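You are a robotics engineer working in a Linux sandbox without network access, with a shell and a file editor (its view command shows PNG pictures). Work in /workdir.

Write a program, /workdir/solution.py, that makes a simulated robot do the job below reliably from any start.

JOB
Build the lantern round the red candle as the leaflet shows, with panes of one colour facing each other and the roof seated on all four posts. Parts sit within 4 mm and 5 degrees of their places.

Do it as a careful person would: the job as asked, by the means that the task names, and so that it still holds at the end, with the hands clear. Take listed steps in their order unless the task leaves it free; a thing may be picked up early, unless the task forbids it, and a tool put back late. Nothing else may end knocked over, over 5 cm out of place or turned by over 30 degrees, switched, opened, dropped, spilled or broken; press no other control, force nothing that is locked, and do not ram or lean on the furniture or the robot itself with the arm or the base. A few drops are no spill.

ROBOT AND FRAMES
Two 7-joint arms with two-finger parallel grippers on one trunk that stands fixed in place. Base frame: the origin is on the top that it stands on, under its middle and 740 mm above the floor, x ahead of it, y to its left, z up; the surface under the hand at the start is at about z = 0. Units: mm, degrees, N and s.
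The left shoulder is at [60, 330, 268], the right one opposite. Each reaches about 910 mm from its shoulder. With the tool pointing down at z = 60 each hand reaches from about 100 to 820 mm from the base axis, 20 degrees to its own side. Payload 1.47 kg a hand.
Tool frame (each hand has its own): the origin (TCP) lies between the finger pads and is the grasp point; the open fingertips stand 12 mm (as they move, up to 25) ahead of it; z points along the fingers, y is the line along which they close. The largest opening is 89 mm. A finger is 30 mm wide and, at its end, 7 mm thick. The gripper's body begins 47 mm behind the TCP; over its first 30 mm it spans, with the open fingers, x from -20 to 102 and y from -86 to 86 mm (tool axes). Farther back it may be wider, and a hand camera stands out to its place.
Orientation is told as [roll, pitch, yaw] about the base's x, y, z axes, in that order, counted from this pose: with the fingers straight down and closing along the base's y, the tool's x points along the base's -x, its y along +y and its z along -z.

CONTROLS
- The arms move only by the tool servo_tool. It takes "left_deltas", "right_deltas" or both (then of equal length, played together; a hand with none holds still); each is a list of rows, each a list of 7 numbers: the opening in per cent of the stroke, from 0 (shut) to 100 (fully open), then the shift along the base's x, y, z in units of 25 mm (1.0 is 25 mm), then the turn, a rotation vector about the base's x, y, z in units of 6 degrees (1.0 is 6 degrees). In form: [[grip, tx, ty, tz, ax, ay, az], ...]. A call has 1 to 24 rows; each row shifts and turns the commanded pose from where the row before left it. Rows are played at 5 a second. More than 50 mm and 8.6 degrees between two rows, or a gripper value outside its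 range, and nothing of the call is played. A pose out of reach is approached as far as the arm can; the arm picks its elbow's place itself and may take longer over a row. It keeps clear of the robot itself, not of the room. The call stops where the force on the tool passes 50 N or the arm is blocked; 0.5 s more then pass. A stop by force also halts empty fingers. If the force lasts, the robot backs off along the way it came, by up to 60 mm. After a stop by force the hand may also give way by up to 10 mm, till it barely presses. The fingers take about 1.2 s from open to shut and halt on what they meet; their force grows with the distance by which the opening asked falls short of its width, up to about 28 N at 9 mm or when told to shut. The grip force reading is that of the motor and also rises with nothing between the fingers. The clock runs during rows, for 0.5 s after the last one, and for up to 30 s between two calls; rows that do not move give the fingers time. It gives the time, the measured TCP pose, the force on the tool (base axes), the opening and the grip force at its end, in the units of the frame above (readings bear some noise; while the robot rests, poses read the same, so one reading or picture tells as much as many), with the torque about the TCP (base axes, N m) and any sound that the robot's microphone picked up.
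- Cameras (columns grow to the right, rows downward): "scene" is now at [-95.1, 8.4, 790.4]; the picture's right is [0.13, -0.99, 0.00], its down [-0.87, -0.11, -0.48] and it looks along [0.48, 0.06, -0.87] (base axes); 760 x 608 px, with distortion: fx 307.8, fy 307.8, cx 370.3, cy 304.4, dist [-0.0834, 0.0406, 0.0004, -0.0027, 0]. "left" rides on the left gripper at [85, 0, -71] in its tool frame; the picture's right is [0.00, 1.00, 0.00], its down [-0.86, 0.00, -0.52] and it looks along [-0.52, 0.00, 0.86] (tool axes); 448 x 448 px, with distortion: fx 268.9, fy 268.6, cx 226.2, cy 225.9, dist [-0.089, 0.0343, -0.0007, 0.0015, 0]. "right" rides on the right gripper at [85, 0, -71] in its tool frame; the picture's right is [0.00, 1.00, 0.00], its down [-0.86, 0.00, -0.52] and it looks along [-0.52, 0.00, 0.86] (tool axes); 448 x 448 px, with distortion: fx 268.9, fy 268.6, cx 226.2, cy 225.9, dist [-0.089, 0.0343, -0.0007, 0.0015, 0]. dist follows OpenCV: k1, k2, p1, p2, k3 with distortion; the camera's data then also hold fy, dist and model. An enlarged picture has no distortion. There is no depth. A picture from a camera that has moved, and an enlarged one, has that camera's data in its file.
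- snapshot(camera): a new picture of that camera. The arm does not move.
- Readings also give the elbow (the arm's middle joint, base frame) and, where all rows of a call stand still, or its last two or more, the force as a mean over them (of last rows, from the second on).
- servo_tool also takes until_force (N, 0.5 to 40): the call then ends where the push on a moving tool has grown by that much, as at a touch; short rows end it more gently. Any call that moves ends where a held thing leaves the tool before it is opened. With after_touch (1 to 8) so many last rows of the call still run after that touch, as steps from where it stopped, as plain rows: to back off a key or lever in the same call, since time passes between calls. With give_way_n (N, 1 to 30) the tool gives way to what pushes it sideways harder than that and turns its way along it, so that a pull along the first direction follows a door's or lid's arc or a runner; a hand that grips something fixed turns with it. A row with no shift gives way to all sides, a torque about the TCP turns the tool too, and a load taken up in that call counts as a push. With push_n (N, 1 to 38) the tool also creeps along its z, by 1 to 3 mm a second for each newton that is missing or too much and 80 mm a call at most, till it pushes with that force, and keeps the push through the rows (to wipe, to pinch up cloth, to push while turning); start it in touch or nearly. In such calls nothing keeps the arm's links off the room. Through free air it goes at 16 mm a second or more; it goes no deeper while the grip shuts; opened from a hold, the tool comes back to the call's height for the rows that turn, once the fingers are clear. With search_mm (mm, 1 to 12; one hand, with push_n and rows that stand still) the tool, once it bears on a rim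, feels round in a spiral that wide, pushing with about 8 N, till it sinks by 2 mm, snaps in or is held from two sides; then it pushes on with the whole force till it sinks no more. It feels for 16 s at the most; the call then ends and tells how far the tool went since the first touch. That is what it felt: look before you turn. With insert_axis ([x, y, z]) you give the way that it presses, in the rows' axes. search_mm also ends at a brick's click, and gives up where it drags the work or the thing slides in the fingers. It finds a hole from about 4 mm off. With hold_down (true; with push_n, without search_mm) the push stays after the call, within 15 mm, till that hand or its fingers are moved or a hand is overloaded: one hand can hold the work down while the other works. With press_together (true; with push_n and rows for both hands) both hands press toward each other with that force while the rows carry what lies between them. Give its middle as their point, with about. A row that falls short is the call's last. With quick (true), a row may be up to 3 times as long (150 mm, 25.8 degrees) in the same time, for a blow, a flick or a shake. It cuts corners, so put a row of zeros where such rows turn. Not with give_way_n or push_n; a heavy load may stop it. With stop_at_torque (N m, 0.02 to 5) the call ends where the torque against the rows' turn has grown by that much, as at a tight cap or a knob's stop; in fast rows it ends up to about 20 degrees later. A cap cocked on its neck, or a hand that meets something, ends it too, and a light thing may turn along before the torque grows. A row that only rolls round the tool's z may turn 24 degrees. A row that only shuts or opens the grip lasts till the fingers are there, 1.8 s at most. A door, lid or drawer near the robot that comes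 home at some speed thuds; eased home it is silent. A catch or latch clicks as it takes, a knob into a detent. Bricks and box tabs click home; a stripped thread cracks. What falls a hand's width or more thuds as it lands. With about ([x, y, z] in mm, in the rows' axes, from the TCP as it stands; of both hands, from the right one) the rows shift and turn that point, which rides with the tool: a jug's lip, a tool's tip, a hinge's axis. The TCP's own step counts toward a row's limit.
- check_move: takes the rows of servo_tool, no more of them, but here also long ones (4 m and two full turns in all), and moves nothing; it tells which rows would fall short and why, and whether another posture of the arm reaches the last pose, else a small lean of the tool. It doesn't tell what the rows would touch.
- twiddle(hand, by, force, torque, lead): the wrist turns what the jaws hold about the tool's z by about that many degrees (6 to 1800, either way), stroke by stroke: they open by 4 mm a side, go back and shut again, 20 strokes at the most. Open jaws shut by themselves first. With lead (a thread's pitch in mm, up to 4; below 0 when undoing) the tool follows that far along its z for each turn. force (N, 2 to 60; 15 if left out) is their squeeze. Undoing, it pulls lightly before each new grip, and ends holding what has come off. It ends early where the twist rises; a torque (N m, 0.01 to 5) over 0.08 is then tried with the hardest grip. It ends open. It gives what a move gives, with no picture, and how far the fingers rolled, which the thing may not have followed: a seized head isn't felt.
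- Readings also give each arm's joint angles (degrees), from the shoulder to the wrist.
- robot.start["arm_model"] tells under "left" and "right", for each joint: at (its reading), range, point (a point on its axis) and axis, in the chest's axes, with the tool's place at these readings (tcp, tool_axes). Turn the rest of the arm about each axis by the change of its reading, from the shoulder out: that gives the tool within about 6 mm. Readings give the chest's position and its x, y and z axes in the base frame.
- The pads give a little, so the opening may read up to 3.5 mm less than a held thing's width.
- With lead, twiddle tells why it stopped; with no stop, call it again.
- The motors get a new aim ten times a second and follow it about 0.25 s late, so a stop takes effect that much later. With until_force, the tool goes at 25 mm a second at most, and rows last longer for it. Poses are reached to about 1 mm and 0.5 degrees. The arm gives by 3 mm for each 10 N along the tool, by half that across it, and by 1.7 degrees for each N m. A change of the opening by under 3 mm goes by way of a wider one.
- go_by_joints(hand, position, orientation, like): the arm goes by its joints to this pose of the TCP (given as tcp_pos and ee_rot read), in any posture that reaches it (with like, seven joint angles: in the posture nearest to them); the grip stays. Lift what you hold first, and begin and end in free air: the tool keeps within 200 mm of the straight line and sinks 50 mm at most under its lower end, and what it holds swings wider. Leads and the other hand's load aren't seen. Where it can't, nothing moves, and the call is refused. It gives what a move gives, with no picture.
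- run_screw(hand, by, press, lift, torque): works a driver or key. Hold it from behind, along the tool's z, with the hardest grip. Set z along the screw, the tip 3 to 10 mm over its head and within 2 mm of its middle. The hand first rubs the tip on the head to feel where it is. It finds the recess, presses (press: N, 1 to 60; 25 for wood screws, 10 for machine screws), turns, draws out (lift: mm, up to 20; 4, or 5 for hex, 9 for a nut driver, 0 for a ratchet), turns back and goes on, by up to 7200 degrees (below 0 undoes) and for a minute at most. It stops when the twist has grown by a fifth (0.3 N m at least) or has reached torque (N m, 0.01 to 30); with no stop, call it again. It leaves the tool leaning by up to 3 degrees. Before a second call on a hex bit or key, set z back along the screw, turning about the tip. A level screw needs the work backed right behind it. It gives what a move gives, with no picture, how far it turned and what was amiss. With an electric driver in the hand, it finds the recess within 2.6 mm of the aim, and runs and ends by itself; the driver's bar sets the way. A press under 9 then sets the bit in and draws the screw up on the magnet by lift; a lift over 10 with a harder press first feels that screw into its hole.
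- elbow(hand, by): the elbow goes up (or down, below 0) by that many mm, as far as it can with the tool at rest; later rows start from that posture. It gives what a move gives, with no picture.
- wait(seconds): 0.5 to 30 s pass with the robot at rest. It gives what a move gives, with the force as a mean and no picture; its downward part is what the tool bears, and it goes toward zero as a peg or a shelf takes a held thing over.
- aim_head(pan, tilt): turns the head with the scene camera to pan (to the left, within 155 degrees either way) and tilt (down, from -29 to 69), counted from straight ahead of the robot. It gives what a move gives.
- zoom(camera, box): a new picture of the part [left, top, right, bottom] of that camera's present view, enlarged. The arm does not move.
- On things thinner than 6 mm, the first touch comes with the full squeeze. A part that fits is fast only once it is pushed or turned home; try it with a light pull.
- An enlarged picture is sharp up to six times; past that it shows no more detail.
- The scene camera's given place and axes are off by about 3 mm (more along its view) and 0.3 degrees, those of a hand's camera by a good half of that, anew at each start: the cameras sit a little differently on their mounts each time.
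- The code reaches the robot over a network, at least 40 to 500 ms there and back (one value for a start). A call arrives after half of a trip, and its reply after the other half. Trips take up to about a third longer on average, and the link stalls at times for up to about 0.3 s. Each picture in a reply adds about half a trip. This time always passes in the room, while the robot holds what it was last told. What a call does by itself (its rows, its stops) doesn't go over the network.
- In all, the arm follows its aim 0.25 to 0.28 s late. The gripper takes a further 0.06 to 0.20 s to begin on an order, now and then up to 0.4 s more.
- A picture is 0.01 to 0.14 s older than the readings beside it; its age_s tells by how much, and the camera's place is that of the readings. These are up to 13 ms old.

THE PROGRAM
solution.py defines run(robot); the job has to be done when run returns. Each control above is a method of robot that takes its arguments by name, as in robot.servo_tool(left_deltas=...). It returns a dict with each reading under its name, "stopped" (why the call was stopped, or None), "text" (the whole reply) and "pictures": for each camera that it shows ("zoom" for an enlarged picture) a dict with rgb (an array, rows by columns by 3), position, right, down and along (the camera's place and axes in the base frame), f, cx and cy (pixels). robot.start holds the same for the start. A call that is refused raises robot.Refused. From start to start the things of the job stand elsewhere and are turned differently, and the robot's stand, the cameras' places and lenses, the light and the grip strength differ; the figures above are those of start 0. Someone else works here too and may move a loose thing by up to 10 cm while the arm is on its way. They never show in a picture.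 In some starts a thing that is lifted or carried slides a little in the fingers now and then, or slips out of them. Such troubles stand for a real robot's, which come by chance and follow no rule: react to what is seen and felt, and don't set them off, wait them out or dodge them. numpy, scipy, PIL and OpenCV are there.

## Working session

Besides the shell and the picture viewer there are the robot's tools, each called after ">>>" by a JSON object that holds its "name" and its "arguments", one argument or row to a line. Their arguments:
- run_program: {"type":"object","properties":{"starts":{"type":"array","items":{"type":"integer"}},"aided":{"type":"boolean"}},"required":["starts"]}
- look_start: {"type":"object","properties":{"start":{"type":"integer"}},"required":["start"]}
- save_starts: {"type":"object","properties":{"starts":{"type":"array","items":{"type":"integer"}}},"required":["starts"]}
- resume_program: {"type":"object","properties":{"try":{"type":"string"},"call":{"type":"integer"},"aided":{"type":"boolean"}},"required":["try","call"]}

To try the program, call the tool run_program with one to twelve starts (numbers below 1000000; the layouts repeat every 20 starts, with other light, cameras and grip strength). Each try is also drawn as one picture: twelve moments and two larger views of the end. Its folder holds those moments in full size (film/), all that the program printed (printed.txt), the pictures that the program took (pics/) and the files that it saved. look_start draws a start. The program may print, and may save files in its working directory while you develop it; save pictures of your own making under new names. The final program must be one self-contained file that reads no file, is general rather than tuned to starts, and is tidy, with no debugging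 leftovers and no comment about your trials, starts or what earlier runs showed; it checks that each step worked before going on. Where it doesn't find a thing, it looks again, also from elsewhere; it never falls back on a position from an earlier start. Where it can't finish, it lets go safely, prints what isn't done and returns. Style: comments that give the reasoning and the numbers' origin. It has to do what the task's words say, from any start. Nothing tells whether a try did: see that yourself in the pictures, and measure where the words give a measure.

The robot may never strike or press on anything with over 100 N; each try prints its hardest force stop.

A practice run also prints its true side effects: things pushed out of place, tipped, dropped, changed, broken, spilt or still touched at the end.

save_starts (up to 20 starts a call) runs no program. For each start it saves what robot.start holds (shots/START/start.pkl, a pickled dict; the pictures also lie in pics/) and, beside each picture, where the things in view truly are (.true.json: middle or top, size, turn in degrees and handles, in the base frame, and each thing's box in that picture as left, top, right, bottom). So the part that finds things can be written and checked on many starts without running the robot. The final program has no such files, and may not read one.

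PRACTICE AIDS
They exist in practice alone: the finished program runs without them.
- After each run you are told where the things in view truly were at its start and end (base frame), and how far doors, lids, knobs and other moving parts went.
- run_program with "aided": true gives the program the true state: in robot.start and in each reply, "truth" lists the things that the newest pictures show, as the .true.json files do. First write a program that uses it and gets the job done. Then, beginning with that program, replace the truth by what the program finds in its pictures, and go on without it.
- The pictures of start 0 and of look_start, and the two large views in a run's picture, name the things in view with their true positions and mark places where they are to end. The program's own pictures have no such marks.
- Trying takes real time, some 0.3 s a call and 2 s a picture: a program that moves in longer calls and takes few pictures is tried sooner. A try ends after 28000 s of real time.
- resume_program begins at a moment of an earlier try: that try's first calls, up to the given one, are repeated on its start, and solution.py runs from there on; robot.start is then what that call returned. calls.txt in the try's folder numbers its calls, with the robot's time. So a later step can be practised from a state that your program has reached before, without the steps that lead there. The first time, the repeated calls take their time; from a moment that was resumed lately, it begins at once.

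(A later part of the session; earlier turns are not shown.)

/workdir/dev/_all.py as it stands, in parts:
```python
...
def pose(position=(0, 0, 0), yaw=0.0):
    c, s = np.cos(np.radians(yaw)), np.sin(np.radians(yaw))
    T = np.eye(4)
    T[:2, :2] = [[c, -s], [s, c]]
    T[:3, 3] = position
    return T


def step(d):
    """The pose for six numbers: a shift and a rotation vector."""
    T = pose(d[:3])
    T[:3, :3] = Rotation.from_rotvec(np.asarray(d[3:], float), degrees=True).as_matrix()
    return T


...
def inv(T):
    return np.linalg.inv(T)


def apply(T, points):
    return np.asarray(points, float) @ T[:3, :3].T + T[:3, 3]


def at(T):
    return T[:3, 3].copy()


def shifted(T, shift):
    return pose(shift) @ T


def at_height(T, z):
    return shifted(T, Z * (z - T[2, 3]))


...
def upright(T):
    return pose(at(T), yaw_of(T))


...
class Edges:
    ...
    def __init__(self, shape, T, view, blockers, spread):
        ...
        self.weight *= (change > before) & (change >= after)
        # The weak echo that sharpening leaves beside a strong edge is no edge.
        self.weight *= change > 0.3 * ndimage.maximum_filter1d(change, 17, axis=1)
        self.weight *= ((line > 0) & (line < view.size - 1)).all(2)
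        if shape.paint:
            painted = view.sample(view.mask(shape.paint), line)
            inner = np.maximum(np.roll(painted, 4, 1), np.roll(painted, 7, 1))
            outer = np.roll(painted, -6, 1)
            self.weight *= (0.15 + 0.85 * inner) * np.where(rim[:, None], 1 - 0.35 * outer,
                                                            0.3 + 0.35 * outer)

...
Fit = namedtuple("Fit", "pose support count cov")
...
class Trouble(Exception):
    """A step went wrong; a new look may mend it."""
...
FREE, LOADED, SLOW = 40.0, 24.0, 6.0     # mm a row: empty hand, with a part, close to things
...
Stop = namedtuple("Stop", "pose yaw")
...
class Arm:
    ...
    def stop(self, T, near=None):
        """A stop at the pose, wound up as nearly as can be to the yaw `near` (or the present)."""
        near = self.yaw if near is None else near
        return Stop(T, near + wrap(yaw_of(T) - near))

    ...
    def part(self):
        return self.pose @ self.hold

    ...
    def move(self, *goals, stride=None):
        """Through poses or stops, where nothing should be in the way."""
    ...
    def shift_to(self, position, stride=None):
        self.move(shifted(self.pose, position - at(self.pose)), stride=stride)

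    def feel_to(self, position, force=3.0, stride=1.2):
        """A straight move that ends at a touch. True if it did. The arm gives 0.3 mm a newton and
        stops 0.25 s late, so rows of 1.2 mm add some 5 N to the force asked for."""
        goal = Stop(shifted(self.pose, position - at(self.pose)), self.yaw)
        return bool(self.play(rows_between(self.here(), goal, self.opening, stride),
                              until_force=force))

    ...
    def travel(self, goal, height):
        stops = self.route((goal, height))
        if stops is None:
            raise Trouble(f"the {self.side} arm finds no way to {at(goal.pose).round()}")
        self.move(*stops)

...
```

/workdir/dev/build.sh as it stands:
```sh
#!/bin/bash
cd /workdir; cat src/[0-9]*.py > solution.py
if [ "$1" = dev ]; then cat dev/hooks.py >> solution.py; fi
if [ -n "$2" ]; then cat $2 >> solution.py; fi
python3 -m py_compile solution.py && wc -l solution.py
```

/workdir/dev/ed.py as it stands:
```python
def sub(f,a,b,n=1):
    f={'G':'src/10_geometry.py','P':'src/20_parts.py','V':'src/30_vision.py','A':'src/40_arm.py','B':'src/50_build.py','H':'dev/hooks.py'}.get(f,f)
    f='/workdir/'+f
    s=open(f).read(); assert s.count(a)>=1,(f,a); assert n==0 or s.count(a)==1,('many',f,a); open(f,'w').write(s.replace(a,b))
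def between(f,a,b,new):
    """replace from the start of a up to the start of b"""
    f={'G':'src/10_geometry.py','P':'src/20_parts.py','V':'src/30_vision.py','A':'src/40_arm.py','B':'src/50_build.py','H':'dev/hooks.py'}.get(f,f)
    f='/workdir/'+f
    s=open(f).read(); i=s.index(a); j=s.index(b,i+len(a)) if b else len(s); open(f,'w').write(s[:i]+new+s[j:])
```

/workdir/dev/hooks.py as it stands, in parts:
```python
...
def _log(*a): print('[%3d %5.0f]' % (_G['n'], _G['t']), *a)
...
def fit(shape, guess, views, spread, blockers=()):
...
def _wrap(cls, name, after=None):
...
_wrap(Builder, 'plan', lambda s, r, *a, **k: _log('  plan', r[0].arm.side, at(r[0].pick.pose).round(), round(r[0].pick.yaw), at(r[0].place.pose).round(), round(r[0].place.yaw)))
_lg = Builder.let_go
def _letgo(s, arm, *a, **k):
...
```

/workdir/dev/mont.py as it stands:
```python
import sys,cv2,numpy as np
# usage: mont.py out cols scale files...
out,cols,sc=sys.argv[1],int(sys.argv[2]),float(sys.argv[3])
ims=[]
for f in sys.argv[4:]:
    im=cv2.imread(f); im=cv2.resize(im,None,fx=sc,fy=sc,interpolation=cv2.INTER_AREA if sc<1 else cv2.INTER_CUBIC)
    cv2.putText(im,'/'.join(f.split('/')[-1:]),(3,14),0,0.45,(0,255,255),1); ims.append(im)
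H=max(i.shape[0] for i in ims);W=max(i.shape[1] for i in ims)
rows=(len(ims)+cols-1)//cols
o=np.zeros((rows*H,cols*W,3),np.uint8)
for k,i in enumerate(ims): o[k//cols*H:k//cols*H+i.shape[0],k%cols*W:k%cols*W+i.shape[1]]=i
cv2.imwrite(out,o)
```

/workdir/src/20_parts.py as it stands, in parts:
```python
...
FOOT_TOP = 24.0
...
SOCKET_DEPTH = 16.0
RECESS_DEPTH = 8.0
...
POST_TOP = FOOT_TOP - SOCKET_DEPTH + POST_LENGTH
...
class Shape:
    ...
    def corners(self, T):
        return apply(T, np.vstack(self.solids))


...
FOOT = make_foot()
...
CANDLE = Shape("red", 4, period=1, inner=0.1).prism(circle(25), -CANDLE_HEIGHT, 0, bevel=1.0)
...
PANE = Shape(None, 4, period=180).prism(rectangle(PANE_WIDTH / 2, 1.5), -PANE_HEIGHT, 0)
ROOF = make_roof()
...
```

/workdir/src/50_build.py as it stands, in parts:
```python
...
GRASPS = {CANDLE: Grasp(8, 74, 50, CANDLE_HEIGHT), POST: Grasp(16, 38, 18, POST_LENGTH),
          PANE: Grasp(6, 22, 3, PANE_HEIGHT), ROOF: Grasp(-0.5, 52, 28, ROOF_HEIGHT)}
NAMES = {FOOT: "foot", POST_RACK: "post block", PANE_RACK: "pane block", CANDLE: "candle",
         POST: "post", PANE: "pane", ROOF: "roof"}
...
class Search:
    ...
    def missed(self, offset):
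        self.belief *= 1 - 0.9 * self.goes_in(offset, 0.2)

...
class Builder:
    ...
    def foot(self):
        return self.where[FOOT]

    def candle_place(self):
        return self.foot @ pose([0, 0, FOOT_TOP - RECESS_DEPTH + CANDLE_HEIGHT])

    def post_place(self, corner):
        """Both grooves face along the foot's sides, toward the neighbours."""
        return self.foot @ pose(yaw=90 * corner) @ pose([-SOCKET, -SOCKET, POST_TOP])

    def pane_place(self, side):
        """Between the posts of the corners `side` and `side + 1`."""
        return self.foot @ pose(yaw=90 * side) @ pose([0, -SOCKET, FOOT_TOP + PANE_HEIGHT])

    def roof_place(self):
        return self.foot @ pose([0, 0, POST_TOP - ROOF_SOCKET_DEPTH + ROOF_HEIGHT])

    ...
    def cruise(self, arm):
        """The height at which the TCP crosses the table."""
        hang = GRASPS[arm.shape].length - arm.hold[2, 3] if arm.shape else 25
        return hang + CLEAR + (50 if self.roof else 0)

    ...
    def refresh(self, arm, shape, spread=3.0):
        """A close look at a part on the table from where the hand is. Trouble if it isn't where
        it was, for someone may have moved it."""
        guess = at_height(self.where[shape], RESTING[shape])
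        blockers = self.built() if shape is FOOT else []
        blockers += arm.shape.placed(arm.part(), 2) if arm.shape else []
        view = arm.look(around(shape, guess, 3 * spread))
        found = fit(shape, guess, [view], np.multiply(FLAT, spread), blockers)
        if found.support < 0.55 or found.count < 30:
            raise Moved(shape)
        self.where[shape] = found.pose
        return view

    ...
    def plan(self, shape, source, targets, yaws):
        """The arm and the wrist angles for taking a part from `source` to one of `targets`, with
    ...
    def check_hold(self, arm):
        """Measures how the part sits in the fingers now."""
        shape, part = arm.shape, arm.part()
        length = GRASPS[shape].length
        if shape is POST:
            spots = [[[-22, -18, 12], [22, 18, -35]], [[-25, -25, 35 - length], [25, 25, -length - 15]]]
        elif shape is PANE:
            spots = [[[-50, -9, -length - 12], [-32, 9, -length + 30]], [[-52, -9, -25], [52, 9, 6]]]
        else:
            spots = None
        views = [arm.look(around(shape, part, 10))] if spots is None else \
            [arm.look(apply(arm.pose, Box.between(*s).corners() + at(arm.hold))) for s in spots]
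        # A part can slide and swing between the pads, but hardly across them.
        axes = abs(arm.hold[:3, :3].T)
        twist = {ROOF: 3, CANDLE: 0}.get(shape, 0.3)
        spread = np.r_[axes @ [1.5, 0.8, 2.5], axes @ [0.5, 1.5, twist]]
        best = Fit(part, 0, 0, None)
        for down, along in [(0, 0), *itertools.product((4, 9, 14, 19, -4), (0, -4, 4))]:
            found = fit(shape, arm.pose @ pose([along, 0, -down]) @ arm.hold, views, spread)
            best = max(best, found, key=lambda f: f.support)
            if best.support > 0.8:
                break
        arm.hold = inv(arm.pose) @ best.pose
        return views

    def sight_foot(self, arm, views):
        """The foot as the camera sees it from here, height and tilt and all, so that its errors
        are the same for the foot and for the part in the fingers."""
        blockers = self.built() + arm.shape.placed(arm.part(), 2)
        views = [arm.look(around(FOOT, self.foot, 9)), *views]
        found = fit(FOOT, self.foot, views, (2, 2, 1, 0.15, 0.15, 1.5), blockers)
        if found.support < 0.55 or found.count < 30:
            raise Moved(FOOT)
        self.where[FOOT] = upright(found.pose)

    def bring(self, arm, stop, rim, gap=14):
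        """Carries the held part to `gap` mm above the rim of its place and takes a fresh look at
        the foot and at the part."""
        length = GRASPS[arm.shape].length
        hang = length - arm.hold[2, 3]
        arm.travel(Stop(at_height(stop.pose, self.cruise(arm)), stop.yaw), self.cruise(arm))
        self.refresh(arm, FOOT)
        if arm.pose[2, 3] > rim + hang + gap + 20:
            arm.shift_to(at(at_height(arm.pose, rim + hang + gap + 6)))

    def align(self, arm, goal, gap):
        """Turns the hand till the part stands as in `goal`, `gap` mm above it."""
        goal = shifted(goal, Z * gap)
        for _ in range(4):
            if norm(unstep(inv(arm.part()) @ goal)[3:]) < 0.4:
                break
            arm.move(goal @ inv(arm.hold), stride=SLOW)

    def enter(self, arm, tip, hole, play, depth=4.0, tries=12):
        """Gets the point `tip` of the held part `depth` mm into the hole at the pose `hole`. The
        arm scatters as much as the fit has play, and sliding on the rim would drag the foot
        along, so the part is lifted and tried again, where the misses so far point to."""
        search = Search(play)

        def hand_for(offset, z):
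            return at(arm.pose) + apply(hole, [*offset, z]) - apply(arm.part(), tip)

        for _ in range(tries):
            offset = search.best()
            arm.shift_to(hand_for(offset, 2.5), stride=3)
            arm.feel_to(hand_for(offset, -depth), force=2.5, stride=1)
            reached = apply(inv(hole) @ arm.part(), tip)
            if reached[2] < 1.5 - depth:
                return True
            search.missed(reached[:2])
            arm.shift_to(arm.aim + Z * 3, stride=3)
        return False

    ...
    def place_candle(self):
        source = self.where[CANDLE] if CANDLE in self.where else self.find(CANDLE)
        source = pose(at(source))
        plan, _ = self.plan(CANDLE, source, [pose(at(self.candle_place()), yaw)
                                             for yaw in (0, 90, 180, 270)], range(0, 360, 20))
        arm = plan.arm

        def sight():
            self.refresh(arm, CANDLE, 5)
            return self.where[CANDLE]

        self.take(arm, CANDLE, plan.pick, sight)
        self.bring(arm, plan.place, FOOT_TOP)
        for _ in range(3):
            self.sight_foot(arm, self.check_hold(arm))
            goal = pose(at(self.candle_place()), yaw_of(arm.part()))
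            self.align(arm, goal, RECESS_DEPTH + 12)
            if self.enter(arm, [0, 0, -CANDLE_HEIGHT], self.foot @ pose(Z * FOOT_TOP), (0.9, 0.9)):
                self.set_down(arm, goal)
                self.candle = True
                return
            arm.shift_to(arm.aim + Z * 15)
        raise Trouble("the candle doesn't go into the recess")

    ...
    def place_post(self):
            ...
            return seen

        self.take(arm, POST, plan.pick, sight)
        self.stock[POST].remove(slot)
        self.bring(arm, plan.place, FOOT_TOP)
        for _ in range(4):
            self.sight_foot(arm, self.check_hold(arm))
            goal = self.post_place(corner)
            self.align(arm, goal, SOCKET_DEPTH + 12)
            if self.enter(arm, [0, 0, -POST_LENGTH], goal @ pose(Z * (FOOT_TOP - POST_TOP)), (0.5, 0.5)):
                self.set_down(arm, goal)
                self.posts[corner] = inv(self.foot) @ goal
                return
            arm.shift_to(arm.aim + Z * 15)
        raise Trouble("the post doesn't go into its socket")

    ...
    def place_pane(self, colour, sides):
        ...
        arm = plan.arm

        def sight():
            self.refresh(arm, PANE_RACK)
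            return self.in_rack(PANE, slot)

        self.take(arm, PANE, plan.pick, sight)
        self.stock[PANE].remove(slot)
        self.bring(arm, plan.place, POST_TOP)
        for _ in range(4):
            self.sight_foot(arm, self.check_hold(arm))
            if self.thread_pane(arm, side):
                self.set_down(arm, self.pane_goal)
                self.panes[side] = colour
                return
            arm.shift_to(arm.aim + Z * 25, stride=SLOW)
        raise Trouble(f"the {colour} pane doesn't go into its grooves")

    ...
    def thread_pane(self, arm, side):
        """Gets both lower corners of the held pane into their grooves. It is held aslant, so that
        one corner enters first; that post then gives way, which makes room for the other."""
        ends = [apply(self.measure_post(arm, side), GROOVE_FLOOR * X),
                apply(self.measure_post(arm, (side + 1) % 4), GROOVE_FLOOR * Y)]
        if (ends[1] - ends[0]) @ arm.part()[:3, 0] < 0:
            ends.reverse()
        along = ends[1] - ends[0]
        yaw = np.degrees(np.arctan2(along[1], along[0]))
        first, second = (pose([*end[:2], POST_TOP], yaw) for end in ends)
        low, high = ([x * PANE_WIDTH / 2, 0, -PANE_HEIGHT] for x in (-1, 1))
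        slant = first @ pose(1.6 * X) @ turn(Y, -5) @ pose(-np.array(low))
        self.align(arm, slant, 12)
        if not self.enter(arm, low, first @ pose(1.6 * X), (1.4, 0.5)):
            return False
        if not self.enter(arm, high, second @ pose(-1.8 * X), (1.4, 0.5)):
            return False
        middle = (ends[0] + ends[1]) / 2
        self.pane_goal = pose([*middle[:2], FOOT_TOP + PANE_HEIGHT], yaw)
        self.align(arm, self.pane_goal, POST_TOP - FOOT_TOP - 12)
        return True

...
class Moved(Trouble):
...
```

```bash
cd /workdir; for r in 011_start1 011_start11 011_start3; do echo == $r; sed -n '/place_candle/,$p' runs/$r/log.txt | grep '^\[' | grep -v "sight_post\|refresh foot\|refresh post" | cut -c1-150; done
```

```text
== 011_start1
[ 50    58] >> place_candle
[ 51    58]   plan left [255.  95.  62.] 0 [236. -69.  78.] 0
[ 55    66]   fit refresh candle s0.84 n103 d [ 1.94 -2.23 -0.    0.   -0.    0.13] at [256.7  92.2  70. ] -6.9
[ 57    68]   fit refresh candle s0.90 n104 d [ 0.88 -0.29  0.    0.    0.    0.07] at [257.5  91.8  70. ] -6.9
[ 66    83]   fit check_hold candle s0.97 n102 d [-1.62  0.35 -3.    0.16 -0.55  0.  ] at [235.6 -69.3 110.8] -6.9
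[ 66    83]   hold [-1.33  0.54  5.6   0.13 -0.56 -6.75] w 49.3
[ 67    83]   fit sight_foot foot s0.89 n315 d [-0.08 -0.06  0.14  0.1   0.02 -0.02] at [236.7 -69.4   0.1] 56.1
[ 70    88]   enter True [ 0.13  0.41 -4.73] F [ 0.6 -0.4 -1.2]
[ 71    90]   let go candle top at [237.3  -69.56  86.61] on foot [ 0.19 -0.62 86.47] tilt 0.3 F [-1.  -0.7 -0.8]
[ 73    94] >> place_post
[ 78    97]   plan left [430. 144. 142.] 275 [303. -56. 142.] 236
[ 94   123]   fit check_hold post s0.89 n123 d [ 1.03 -0.58 -0.76  0.17 -0.16 -0.1 ] at [302.3 -54.8 193.2] 145.9
[ 94   123]   hold [-0.83 -1.03 15.25 -0.16 -0.17 -0.1 ] w 18.2
[ 95   123]   fit sight_foot foot s0.98 n231 d [ 0.94 -0.2   0.36  0.04  0.06 -0.04] at [236.3 -69.3   0.4] 56.1
[ 97   128]   enter True [ 0.29 -0.85 -3.71] F [ 0.  -0.1 -0.5]
[ 99   132]   let go post top at [303.56 -56.   158.45] on foot [ 48.51 -48.41 158.09] tilt 0.2 F [0.9 0.2 0.6]
[101   136] >> place_post
[106   138]   plan left [425. 199. 142.] 94 [170. -82. 142.] 56
[122   163]   fit check_hold post s0.90 n125 d [-0.83 -1.15  0.9   0.23  0.11 -0.03] at [167.8 -81.7 194.6] -33.5
[122   163]   hold [-0.83  0.83 16.71  0.11 -0.23 -0.03] w 18.3
[123   163]   fit sight_foot foot s0.99 n198 d [-0.43 -0.54 -0.08  0.02 -0.02 -0.09] at [237.1 -68.8  -0.1] 56.0
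[126   169]   enter True [-0.44  0.34 -3.21] F [ 0.1 -0.1 -0.8]
[128   173]   let go post top at [170.44 -81.62 158.21] on foot [-47.87  48.17 158.29] tilt 0.1 F [-0.8  0.5  0.4]
[130   176] >> place_post
[135   180]   plan left [420. 254. 142.] 93 [224.  -2. 142.] 146
[151   202]   fit check_hold post s0.67 n135 d [-0.16 -1.08 -1.91  0.5   0.02 -0.12] at [223.2  -1.6 190.7] -123.7
[151   202]   fit check_hold post s0.67 n135 d [-0.15 -0.97  1.67  0.4   0.02 -0.1 ] at [223.3  -1.6 190.2] -123.7
[151   202]   fit check_hold post s0.64 n135 d [-0.33 -3.56 -1.15 -0.56 -0.14  0.02] at [224.6  -2.3 187.4] -123.6
[151   202]   fit check_hold post s0.67 n135 d [-0.14  2.82  1.5   0.46  0.02 -0.07] at [223.1  -1.5 190.1] -123.7
[151   202]   fit check_hold post s0.68 n133 d [-0.25 -0.3   3.39 -0.33 -0.1  -0.05] at [223.9  -1.9 187. ] -123.7
[151   202]   fit check_hold post s0.72 n112 d [-0.48 -2.17  0.43 -1.57 -0.23 -0.  ] at [225.8  -2.9 184. ] -123.6
[151   202]   fit check_hold post s0.66 n135 d [-0.16  2.59  6.83  0.6   0.02 -0.11] at [222.9  -1.4 190.4] -123.7
[151   202]   fit check_hold post s0.71 n116 d [-0.43  1.34  5.11 -1.42 -0.21 -0.01] at [225.4  -2.7 183.7] -123.6
[151   202]   fit check_hold post s0.73 n133 d [-0.16 -0.48  2.83 -2.58 -0.04 -0.03] at [227.1  -4.1 181.4] -123.6
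[151   202]   fit check_hold post s0.56 n133 d [-0.11  2.7   3.61  0.85  0.06  0.03] at [223.   -1.5 182.2] -123.6
[151   202]   fit check_hold post s0.65 n133 d [-0.25 -0.3   5.33 -0.27 -0.11 -0.04] at [223.9  -2.  178.9] -123.6
[151   202]   fit check_hold post s0.59 n133 d [-0.31 -3.58  4.3  -0.7  -0.14 -0.03] at [224.6  -2.3 177.9] -123.6
[151   202]   fit check_hold post s0.59 n133 d [-0.12  2.54  4.68  1.07  0.06 -0.02] at [222.9  -1.4 178.2] -123.6
[151   202]   fit check_hold post s0.65 n135 d [-0.16 -1.04 -5.88  0.49  0.03 -0.12] at [223.2  -1.6 190.7] -123.7
[151   202]   fit check_hold post s0.66 n135 d [-0.17 -4.58 -5.98  0.29  0.02 -0.12] at [223.6  -1.8 190.6] -123.7
[151   202]   fit check_hold post s0.55 n133 d [-0.11  2.62 -4.63  0.8   0.05 -0.01] at [222.9  -1.4 191.9] -123.6
[151   202]   hold [-3.58 -0.16  4.31  0.04 -2.58 -0.03] w 18.1
[152   202]   fit sight_foot foot s0.96 n155 d [-0.07 -1.2   0.27  0.03 -0.07  0.04] at [237.1 -69.2   0.3] 56.2
[156   210]   enter True [-0.34 -0.61 -3.69] F [ 0.1 -0.4 -0.6]
[163   220] END
== 011_start11
[ 50    71] >> place_candle
[ 51    71]   plan left [212.  28.  62.] 20 [342.  32.  78.] 20
[ 55    80]   fit refresh candle s0.90 n103 d [-1.92  0.51  0.   -0.    0.   -0.65] at [209.9  29.   70. ] -1.0
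[ 57    82]   fit refresh candle s0.78 n103 d [ 0.03 -0.13  0.   -0.    0.    0.1 ] at [209.9  28.8  70. ] -0.9
[ 66    99]   fit check_hold candle s0.94 n103 d [-0.79 -0.26  0.95  0.27 -0.66  0.  ] at [338.4  32.3 115.3] -0.8
[ 66    99]   hold [ -1.23   0.05   8.75   0.14  -0.7  -20.94] w 50.0
[ 67    99]   fit sight_foot foot s0.86 n322 d [ 0.44  0.17  0.36  0.02  0.14 -0.  ] at [341.6  32.1   0.4] 77.3
[ 70   106]   enter True [ 0.6  -0.78 -3.4 ] F [ 0.  -0.7 -1.2]
[ 71   108]   let go candle top at [341.72  31.84  87.36] on foot [-0.2  -0.16 87.  ] tilt 0.2 F [-1.1 -1.  -0.5]
[ 73   112] >> place_post
[ 78   114]   plan left [379. 210. 142.] 251 [399.  68. 142.] 257
[ 94   143]   fit check_hold post s0.75 n126 d [-1.11 -0.84  2.12  0.25 -0.18 -0.02] at [399.6  67.7 195.8] 167.1
[ 94   143]   fit check_hold post s0.75 n126 d [-1.11 -0.76  6.06  0.23 -0.18 -0.  ] at [399.6  67.7 195.8] 167.1
[ 94   143]   fit check_hold post s0.67 n123 d [-0.89  0.71  4.08  1.52 -0.04 -0.06] at [399.9  70.2 193.8] 167.0
[ 94   143]   fit check_hold post s0.78 n126 d [-1.12 -4.39  5.8   0.13 -0.19  0.09] at [399.5  67.3 195.5] 167.2
[ 94   143]   fit check_hold post s0.63 n108 d [-1.08 -1.01 -1.21  0.06 -0.18 -0.03] at [399.7  67.9 183.5] 167.1
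[ 94   143]   fit check_hold post s0.64 n108 d [-1.08  1.98 -0.6   0.65 -0.18 -0.01] at [399.9  68.9 184.1] 167.1
[ 94   143]   fit check_hold post s0.58 n107 d [-0.87 -1.77  6.18 -1.5  -0.07 -0.01] at [398.7  64.8 190.9] 167.1
[ 94   143]   fit check_hold post s0.64 n108 d [-1.07 -0.59  3.53 -0.21 -0.17 -0.03] at [399.6  67.5 183.2] 167.1
[ 94   143]   fit check_hold post s0.64 n108 d [-1.08  2.23  4.24  0.5  -0.18 -0.02] at [399.8  68.6 183.9] 167.1
[ 94   143]   fit check_hold post s0.61 n109 d [-0.81 -2.11  1.98 -1.45 -0.05 -0.01] at [398.8  65.1 181.7] 167.1
[ 94   143]   fit check_hold post s0.50 n110 d [-0.96  0.07  0.29 -0.79 -0.12 -0.05] at [399.4  66.8 175. ] 167.0
[ 94   143]   fit check_hold post s0.50 n110 d [-1.    3.21 -0.69 -0.31 -0.15 -0.06] at [399.6  67.6 174. ] 167.0
[ 94   143]   fit check_hold post s0.61 n111 d [-0.79 -1.79  6.75 -1.55 -0.04 -0.  ] at [398.7  64.8 181.4] 167.1
[ 94   143]   fit check_hold post s0.75 n126 d [-1.1  -0.93 -1.81  0.28 -0.17 -0.04] at [399.6  67.8 195.9] 167.1
[ 94   143]   fit check_hold post s0.81 n124 d [-1.12  2.29 -1.91  0.6  -0.18 -0.06] at [399.8  68.6 195.8] 167.0
[ 94   143]   hold [-0.48  1.12 17.97 -0.18 -0.6  -0.06] w 17.9
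[ 95   143]   fit sight_foot foot s0.98 n233 d [ 0.68 -0.62  1.02  0.07  0.2  -0.02] at [342.   31.4   1. ] 77.2
[ 98   151]   enter True [-0.2  -0.86 -3.34] F [-0.1 -0.5  0.4]
[100   156]   let go post top at [399.53  67.98 159.68] on foot [ 48.44 -48.   158.66] tilt 0.1 F [-0.3 -0.3  0.6]
[102   160] >> place_post
[107   162]   plan left [397. 262. 142.] 72 [285.  -5. 143.] 77
[123   191]   fit check_hold post s0.92 n133 d [-0.12 -1.02  1.22  0.01 -0.09 -0.07] at [284.1  -5.6 196.8] -13.0
[123   191]   hold [-1.06  0.12 17.47 -0.09 -0.01 -0.07] w 18.0
[124   191]   fit sight_foot foot s0.99 n205 d [-0.07 -0.06  0.42  0.01 -0.05 -0.03] at [341.9  32.    0.4] 77.2
[126   197]   miss [ 0.41 -0.09] z -0.85 aim [0. 0.]
[129   201]   miss [-0.42 -0.31] z -0.85 aim [-0.3  0. ]
[132   206]   enter True [-0.43  0.54 -3.85] F [ 0.4 -0.6 -1. ]
[134   210]   let go post top at [283.91  -4.96 158.97] on foot [-48.8   48.37 158.55] tilt 0.3 F [ 0.9  1.  -0.1]
[136   214] >> place_post
[141   217]   plan left [414. 315. 142.] 252 [378. -25. 142.] 167
[157   246]   fit check_hold post s0.68 n135 d [-0.12  0.02  0.23 -0.37 -0.17  0.01] at [376.6 -25.6 193.9] 77.2
[157   246]   fit check_hold post s0.68 n135 d [-0.12  0.1   4.17 -0.39 -0.17  0.  ] at [376.5 -25.6 193.9] 77.2
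[157   246]   fit check_hold post s0.62 n133 d [-0.07  2.94  1.11  0.51 -0.18 -0.01] at [377.7 -25.8 190.8] 77.2
[157   246]   fit check_hold post s0.66 n135 d [-0.11 -3.54  3.89 -0.49 -0.18 -0.02] at [376.2 -25.5 193.6] 77.2
[157   246]   fit check_hold post s0.60 n133 d [-0.15 -0.32  5.66  0.29 -0.23  0.01] at [376.9 -25.7 190.4] 77.2
[157   246]   fit check_hold post s0.76 n116 d [-0.28  0.77 -0.28  2.29 -0.36 -0.08] at [379.8 -26.5 184.4] 77.1
[157   246]   fit check_hold post s0.60 n133 d [-0.05 -3.42 -2.42 -1.36 -0.07 -0.01] at [376.1 -25.4 182.3] 77.2
[157   246]   fit check_hold post s0.62 n133 d [-0.05 -0.14  3.   -0.85 -0.08 -0.  ] at [376.8 -25.5 182.7] 77.2
[157   246]   fit check_hold post s0.59 n133 d [-0.18  2.66  3.78 -0.42 -0.13 -0.02] at [378.  -25.9 183.5] 77.2
[157   246]   fit check_hold post s0.60 n133 d [-0.03 -3.28  2.47 -1.41 -0.07 -0.01] at [376.  -25.3 182.2] 77.2
[157   246]   fit check_hold post s0.57 n133 d [-0.04  0.61  6.23 -1.77 -0.04  0.02] at [376.1 -25.4 180.9] 77.2
[157   246]   fit check_hold post s0.53 n133 d [-0.12  2.86  2.76 -0.61 -0.11 -0.02] at [377.8 -25.8 177.5] 77.2
[157   246]   fit check_hold post s0.59 n133 d [-0.04 -3.33  6.12 -1.28 -0.08  0.02] at [376.  -25.4 180.8] 77.2
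[157   246]   fit check_hold post s0.67 n135 d [-0.11 -0.02 -3.73 -0.35 -0.16 -0.02] at [376.7 -25.6 194. ] 77.2
[157   246]   fit check_hold post s0.62 n131 d [-0.34  1.56 -1.9   0.32 -0.2  -0.03] at [379.  -26.3 195.8] 77.2
[157   246]   fit check_hold post s0.68 n135 d [-0.11 -3.74 -3.94 -0.43 -0.17 -0.01] at [376.4 -25.5 193.8] 77.2
[157   246]   hold [-3.55  0.28  6.03 -0.36 -2.29 -0.08] w 17.8
[158   246]   fit sight_foot foot s0.95 n198 d [ 0.15 -0.89  0.55  0.01 -0.06 -0.04] at [341.9  31.7   0.6] 77.2
[161   255]   enter True [-0.33 -0.39 -5.29] F [ 1.  -0.2 -0.5]
[167   266] END
== 011_start3
[ 50    60] >> place_candle
[ 51    60]   plan left [261. 157.  62.] 40 [413. 141.  78.] 40
[ 55    68]   fit refresh candle s0.86 n104 d [ 5.51  0.54 -0.    0.   -0.   -1.54] at [266.6 158.   70. ] 3.8
[ 57    69]   fit refresh candle s0.86 n104 d [-0.04  0.19 -0.    0.    0.   -0.19] at [266.6 158.2  70. ] 3.6
[ 66    85]   fit check_hold candle s0.97 n100 d [-0.31 -1.56  0.98  0.61 -0.57 -0.  ] at [412.2 138.8 114.5] 3.6
[ 66    85]   hold [ -1.2   -1.07   8.88   0.41  -0.75 -36.34] w 50.1
[ 67    85]   fit sight_foot foot s1.00 n344 d [-0.22 -0.24  0.43 -0.08  0.05  0.  ] at [412.7 140.7   0.4] -1.5
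[ 70    91]   enter True [-0.19 -0.   -4.04] F [ 0.9  0.8 -2.9]
[ 71    93]   let go candle top at [412.64 140.09  87.2 ] on foot [-0.08 -0.62 86.77] tilt 0.1 F [ 0.1 -0.3 -0.3]
[ 73    96] >> place_post
[ 78   100]   plan left [416. 308. 142.] 110 [462. 187. 142.] 89
[ 93   122]   fit check_hold post s0.90 n132 d [-0.38 -0.35  0.76  0.06 -0.32 -0.08] at [461.8 187.3 195. ] 178.4
[ 93   122]   hold [ 0.54 -0.38 16.21  0.32  0.06 -0.08] w 18.0
[ 94   122]   fit sight_foot foot s1.00 n212 d [-0.17 -0.25  0.18 -0.04 -0.1   0.02] at [413.1 140.9   0.2] -1.4
[ 97   128]   miss [-0.66  0.11] z -0.46 aim [0. 0.]
[100   132]   miss [0.5  0.54] z -0.46 aim [0.2 0. ]
[103   136]   enter True [ 0.44  0.   -5.26] F [-0.6  0.5 -0.6]
[104   139]   let go post top at [461.88 187.43 158.22] on foot [ 47.58  47.71 158.04] tilt 0.1 F [-0.4  0.   0.6]
[106   143] >> place_post
[111   145]   plan left [398. 359. 142.] 289 [364.  94. 142.] 269
[128   172]   fit check_hold post s0.89 n133 d [-0.13  0.39  0.57  0.21 -0.09 -0.02] at [363.2  93.1 193.4] -1.6
[128   172]   hold [ 0.2  -0.13 16.77  0.09  0.21 -0.02] w 18.1
[129   172]   fit sight_foot foot s1.00 n190 d [-0.24  0.55  0.14 -0.03  0.08  0.01] at [412.7 141.5   0.1] -1.4
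[132   179]   enter True [-0.39  0.36 -3.67] F [ 1.1  0.  -0.6]
[134   183]   let go post top at [363.75  95.32 158.37] on foot [-47.77 -47.37 158.23] tilt 0.3 F [ 0.6 -0.3  0.1]
[136   187] >> place_post
[141   189]   plan left [379. 412. 142.] 109 [366. 191. 142.] 179
[156   214]   fit check_hold post s0.90 n123 d [ 0.69 -0.35  0.73  0.22 -0.14  0.08] at [364.5 190.3 195.7] -91.5
[156   214]   hold [ 0.53  0.69 17.01  0.14  0.22  0.08] w 17.9
[157   214]   fit sight_foot foot s1.00 n155 d [ 0.2   0.06  0.4   0.06 -0.04  0.05] at [413.3 141.3   0.4] -1.4
[161   221]   miss [-0.52  0.35] z -1.29 aim [0. 0.]
[164   225]   enter True [-0.09 -0.47 -3.28] F [ 1.8 -0.7  0.4]
[166   229]   let go post top at [367.3  189.63 158.21] on foot [-47.14  47.24 157.81] tilt 0.3 F [ 0.2  0.5 -0.2]
[168   233] >> place_post
[173   236]   plan left [362. 464. 142.] 199 [460.  92. 142.] 179
[189   259]   fit check_hold post s0.86 n124 d [-1.11 -1.06  0.87  0.19 -0.12 -0.  ] at [460.8  90.5 193.4] 89.0
[189   259]   hold [-1.07  1.11 17.51 -0.12 -0.19 -0.  ] w 18.3
[190   259]   fit sight_foot foot s0.96 n177 d [ 0.45  0.03  0.24  0.02 -0.08 -0.04] at [413.  141.    0.2] -1.5
[193   266]   enter True [ 0.22  0.28 -3.73] F [0.3 0.2 0.3]
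[195   270]   let go post top at [460.21  92.03 158.61] on foot [ 48.47 -47.74 158.37] tilt 0.1 F [ 1.1 -1.   0. ]
[197   274] >> place_pane amber [0, 1, 2, 3]
[202   281]   fit refresh pane block s0.86 n116 d [ 0.68 -5.63  0.    0.   -0.    0.17] at [ 450.6 -174.6    0. ] 88.9
[203   281]   fit sight_pane pane s0.92 n156 d [ 0.11  2.62  0.25  0.89  0.09 -0.27] at [ 449.2 -244.4  128.1] 178.6
[203   281]   fit sight_pane pane s0.70 n156 d [ 0.08  3.47  0.2   0.91  0.07 -0.07] at [ 449.3 -241.   128.2] 178.8
[203   281]   fit sight_pane pane s0.57 n125 d [-1.1  -0.15 -0.01  2.44  0.17  0.04] at [ 450.6 -233.2  127.9] 178.9
[204   281]   plan right [ 449. -238.  122.] -181 [412.  93. 138.] -182
[207   285]   fit refresh pane block s0.59 n164 d [-0.28  1.17  0.   -0.   -0.   -0.01] at [ 449.5 -174.8    0. ] 88.9
[209   286]   fit refresh pane block s0.49 n164 d [ 0.03  0.14 -0.   -0.   -0.    0.02] at [ 449.3 -174.8   -0. ] 88.9
[209   286] END
```

```bash
cd /workdir/runs && python3 ../dev/mont.py ../dev/a.png 2 0.9 $(ls 011_start1/fit_151* | sed -n '1p;9p') $(ls 011_start11/fit_157* | sed -n '1p;6p') $(ls 011_start11/fit_094* | head -1) 011_start3/fit_203*_0*[0-9]_sight_pane* 011_start3/fit_209* ; ls 011_start3/fit_20*
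```

```text
011_start3/fit_202_063_refresh_paneblock.jpg
011_start3/fit_203_064_sight_pane_pane.jpg
011_start3/fit_203_065_sight_pane_pane.jpg
011_start3/fit_203_066_sight_pane_pane.jpg
011_start3/fit_207_067_refresh_paneblock.jpg
011_start3/fit_209_068_refresh_paneblock.jpg
```

View /workdir/dev/a.png

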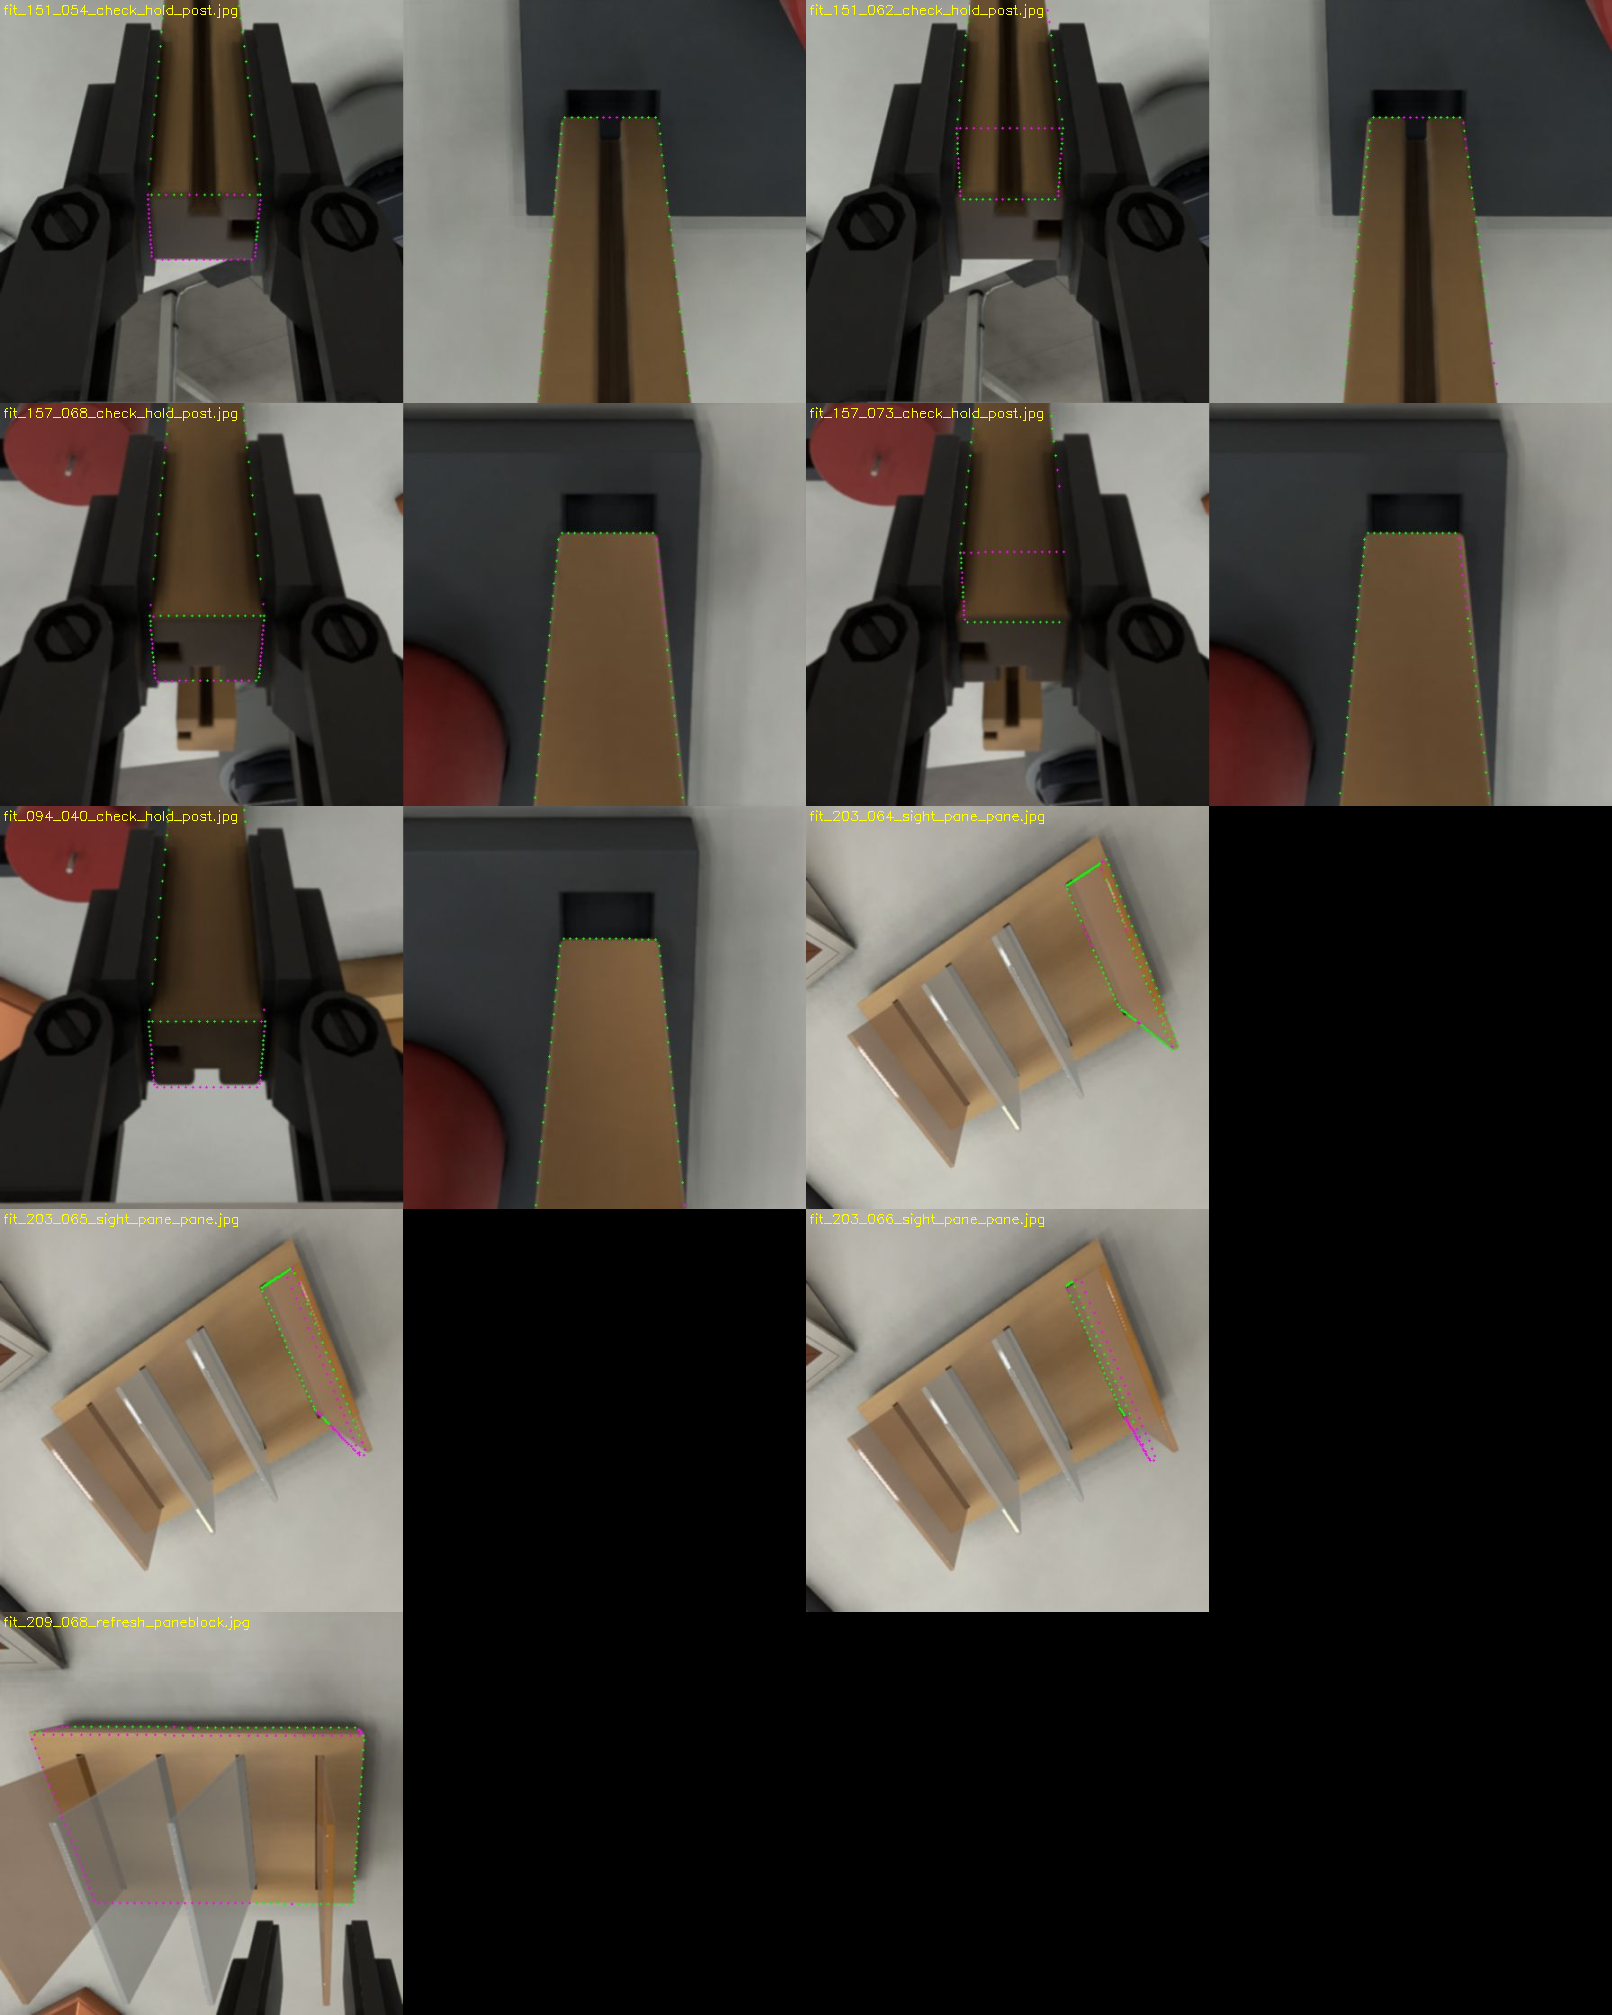

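```bash
cd /workdir/dev && python3 - <<'E'
from ed import *
sub('V','''            self.weight *= (0.15 + 0.85 * inner) * np.where(rim[:, None], 1 - 0.35 * outer,
                                                            0.3 + 0.35 * outer)''',
'''            # Shade or a pane in front may dull the paint, so it is no more than a preference.
            self.weight *= (0.4 + 0.6 * inner) * np.where(rim[:, None], 1 - 0.3 * outer,
                                                          0.5 + 0.25 * outer)''')
between('B','        # A part can slide and swing between the pads','    def sight_foot','''        # A part can slide and swing between the pads, but hardly across them. Its height is
        # known by touch, unless it is wide and touched with one corner.
        axes = abs(arm.hold[:3, :3].T)
        twist = {ROOF: 3, CANDLE: 0}.get(shape, 0.3)
        spread = np.r_[axes @ [1.5, 0.8, 1.0 if shape in (PANE, ROOF) else 0.1],
                       axes @ [0.5, 1.5, twist]]
        best = Fit(part, 0, 0, None)
        for swing, along in itertools.product((0, -4, 4, -8, 8), (0, -4, 4)):
            found = fit(shape, arm.pose @ step([along, 0, 0, 0, swing, 0]) @ arm.hold, views, spread)
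            best = max(best, found, key=lambda f: f.support - 0.05 * (f is found))
            if best.support > 0.7:
                break
        arm.hold = inv(arm.pose) @ best.pose
        return views

''')
between('B','    def bring','    def align','''    def bring(self, arm, stop):
        """Carries the held part over its place and takes a fresh look at the foot."""
        arm.travel(Stop(at_height(stop.pose, self.cruise(arm)), stop.yaw), self.cruise(arm))
        self.refresh(arm, FOOT)

    def feel_rim(self, arm, goal, rim, aside):
        """Touches the rim beside its place with the held part. The camera looks along the part
        and can't tell well how far it has slid; the touch can."""
        def hand_for(offset, gap):
            low = arm.shape.corners(arm.part())
            tip = apply(arm.part(), [0, 0, -GRASPS[arm.shape].length])
            target = apply(goal, offset)
            return at(arm.pose) + [*(target - tip)[:2], rim + gap - low[:, 2].min()]

        arm.shift_to(hand_for(aside, 28))
        if not arm.feel_to(hand_for(aside, -12), force=2.5, stride=1.7):
            raise Trouble(f"the {NAMES[arm.shape]} met nothing where it should have")
        arm.hold = shifted(arm.hold, -Z * (arm.pose[2, 3] - hand_for(aside, 0)[2]))
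        arm.move(shifted(arm.pose, Z * 7), shifted(arm.pose, hand_for([0, 0, 0], 7) - at(arm.pose)),
                 stride=SLOW)

''')
sub('B','''            search.missed(reached[:2])
''','''            if reached[2] > 2:
                break
            search.missed(reached[:2])
''')
sub('B','''        self.bring(arm, plan.place, FOOT_TOP)
        for _ in range(3):
''','''        self.bring(arm, plan.place)
        for _ in range(3):
            self.feel_rim(arm, self.candle_place(), self.foot[2, 3] + FOOT_TOP, 9 * X)
''')
sub('B','self.align(arm, goal, RECESS_DEPTH + 12)','self.align(arm, goal, RECESS_DEPTH + 7)')
sub('B','''        self.bring(arm, plan.place, FOOT_TOP)
        for _ in range(4):
''','''        self.bring(arm, plan.place)
        for _ in range(4):
            self.feel_rim(arm, self.post_place(corner), self.foot[2, 3] + FOOT_TOP, 12 * X)
''')
sub('B','self.align(arm, goal, SOCKET_DEPTH + 12)','self.align(arm, goal, SOCKET_DEPTH + 7)')
sub('B','''        self.bring(arm, plan.place, POST_TOP)
        for _ in range(4):
            self.sight_foot(arm, self.check_hold(arm))
            if self.thread''','''        self.bring(arm, plan.place)
        for _ in range(4):
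            self.feel_rim(arm, self.pane_place(side), self.foot[2, 3] + POST_TOP, -5 * Y)
            self.sight_foot(arm, self.check_hold(arm))
            if self.thread''')
sub('B','''        self.bring(arm, plan.place, POST_TOP)
        for _ in range(4):
''','''        self.bring(arm, plan.place)
        for _ in range(4):
            self.feel_rim(arm, self.roof_place(), self.foot[2, 3] + POST_TOP, 7 * X)
''')
sub('B','''        if found.support < 0.55 or found.count < 30:
            raise Moved(FOOT)
        self.where[FOOT] = upright(found.pose)''','''        if found.support < 0.55 or found.count < 30:
            raise Moved(FOOT)
        self.where[FOOT] = upright(found.pose)''')
sub('B','(2, 2, 1, 0.15, 0.15, 1.5)','(2, 2, 0, 0, 0, 1.5)')
sub('B','pose([*end[:2], POST_TOP], yaw)','pose([*end[:2], self.foot[2, 3] + POST_TOP], yaw)')
sub('B','self.align(arm, slant, 12)','self.align(arm, slant, 7)')
sub('H',"_lg = Builder.let_go","_wrap(Builder, 'feel_rim', lambda s, r, arm, *a, **k: _log('  felt', at(arm.hold)))\n_lg = Builder.let_go")
E
cd ..; dev/build.sh dev; cd dev; cat t_spot.py; time python3 t_spot.py | tail -32
```

```text
1482 solution.py
from lib import *
import time
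for s in range(20):
    st=pickle.load(open(f'shots/{s}/start.pkl','rb'));v=View(st['pictures']['scene'])
    T={t['name']:t for t in json.load(open(f'shots/{s}/pics/000_scene.true.json'))['things']}
    out='%2d '%s;t0=time.time()
    for n,sh,z in(('lantern foot',FOOT,0),('pillar candle',CANDLE,70),('lantern roof',ROOF,65),('post block',POST_RACK,0),('pane block',PANE_RACK,0)):
        c=spot(v,sh,pose([0,0,z]))
        if n not in T: out+=' (hid %d)'%len(c);continue
        t=T[n];d=[norm(at(x)[:2]-t['centre'][:2]) for x in c]
        if not d or min(d)>30: out+=' MISS(%d)'%len(c);continue
        i=int(np.argmin(d));f=fit(sh,c[i],[v],[3,3,0,0,0,3])
        oth=[round(fit(sh,x,[v],[3,3,0,0,0,3]).support,2) for j,x in enumerate(c) if j!=i]
        out+=' | #%d %2.0f %2.0f s%.2f %s'%(i,d[i],wrap(yaw_of(c[i])-t['yaw'],sh.period),f.support,'/'.join('%.2f'%o for o in oth))
    print(out,'%.1fs'%(time.time()-t0))Traceback (most recent call last):
  File "/workdir/dev/t_spot.py", line 4, in <module>
    st=pickle.load(open(f'shots/{s}/start.pkl','rb'));v=View(st['pictures']['scene'])
                   ~~~~^^^^^^^^^^^^^^^^^^^^^^^^^^^^^
FileNotFoundError: [Errno 2] No such file or directory: 'shots/0/start.pkl'

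real	0m1.734s
user	0m1.063s
sys	0m0.283s
```

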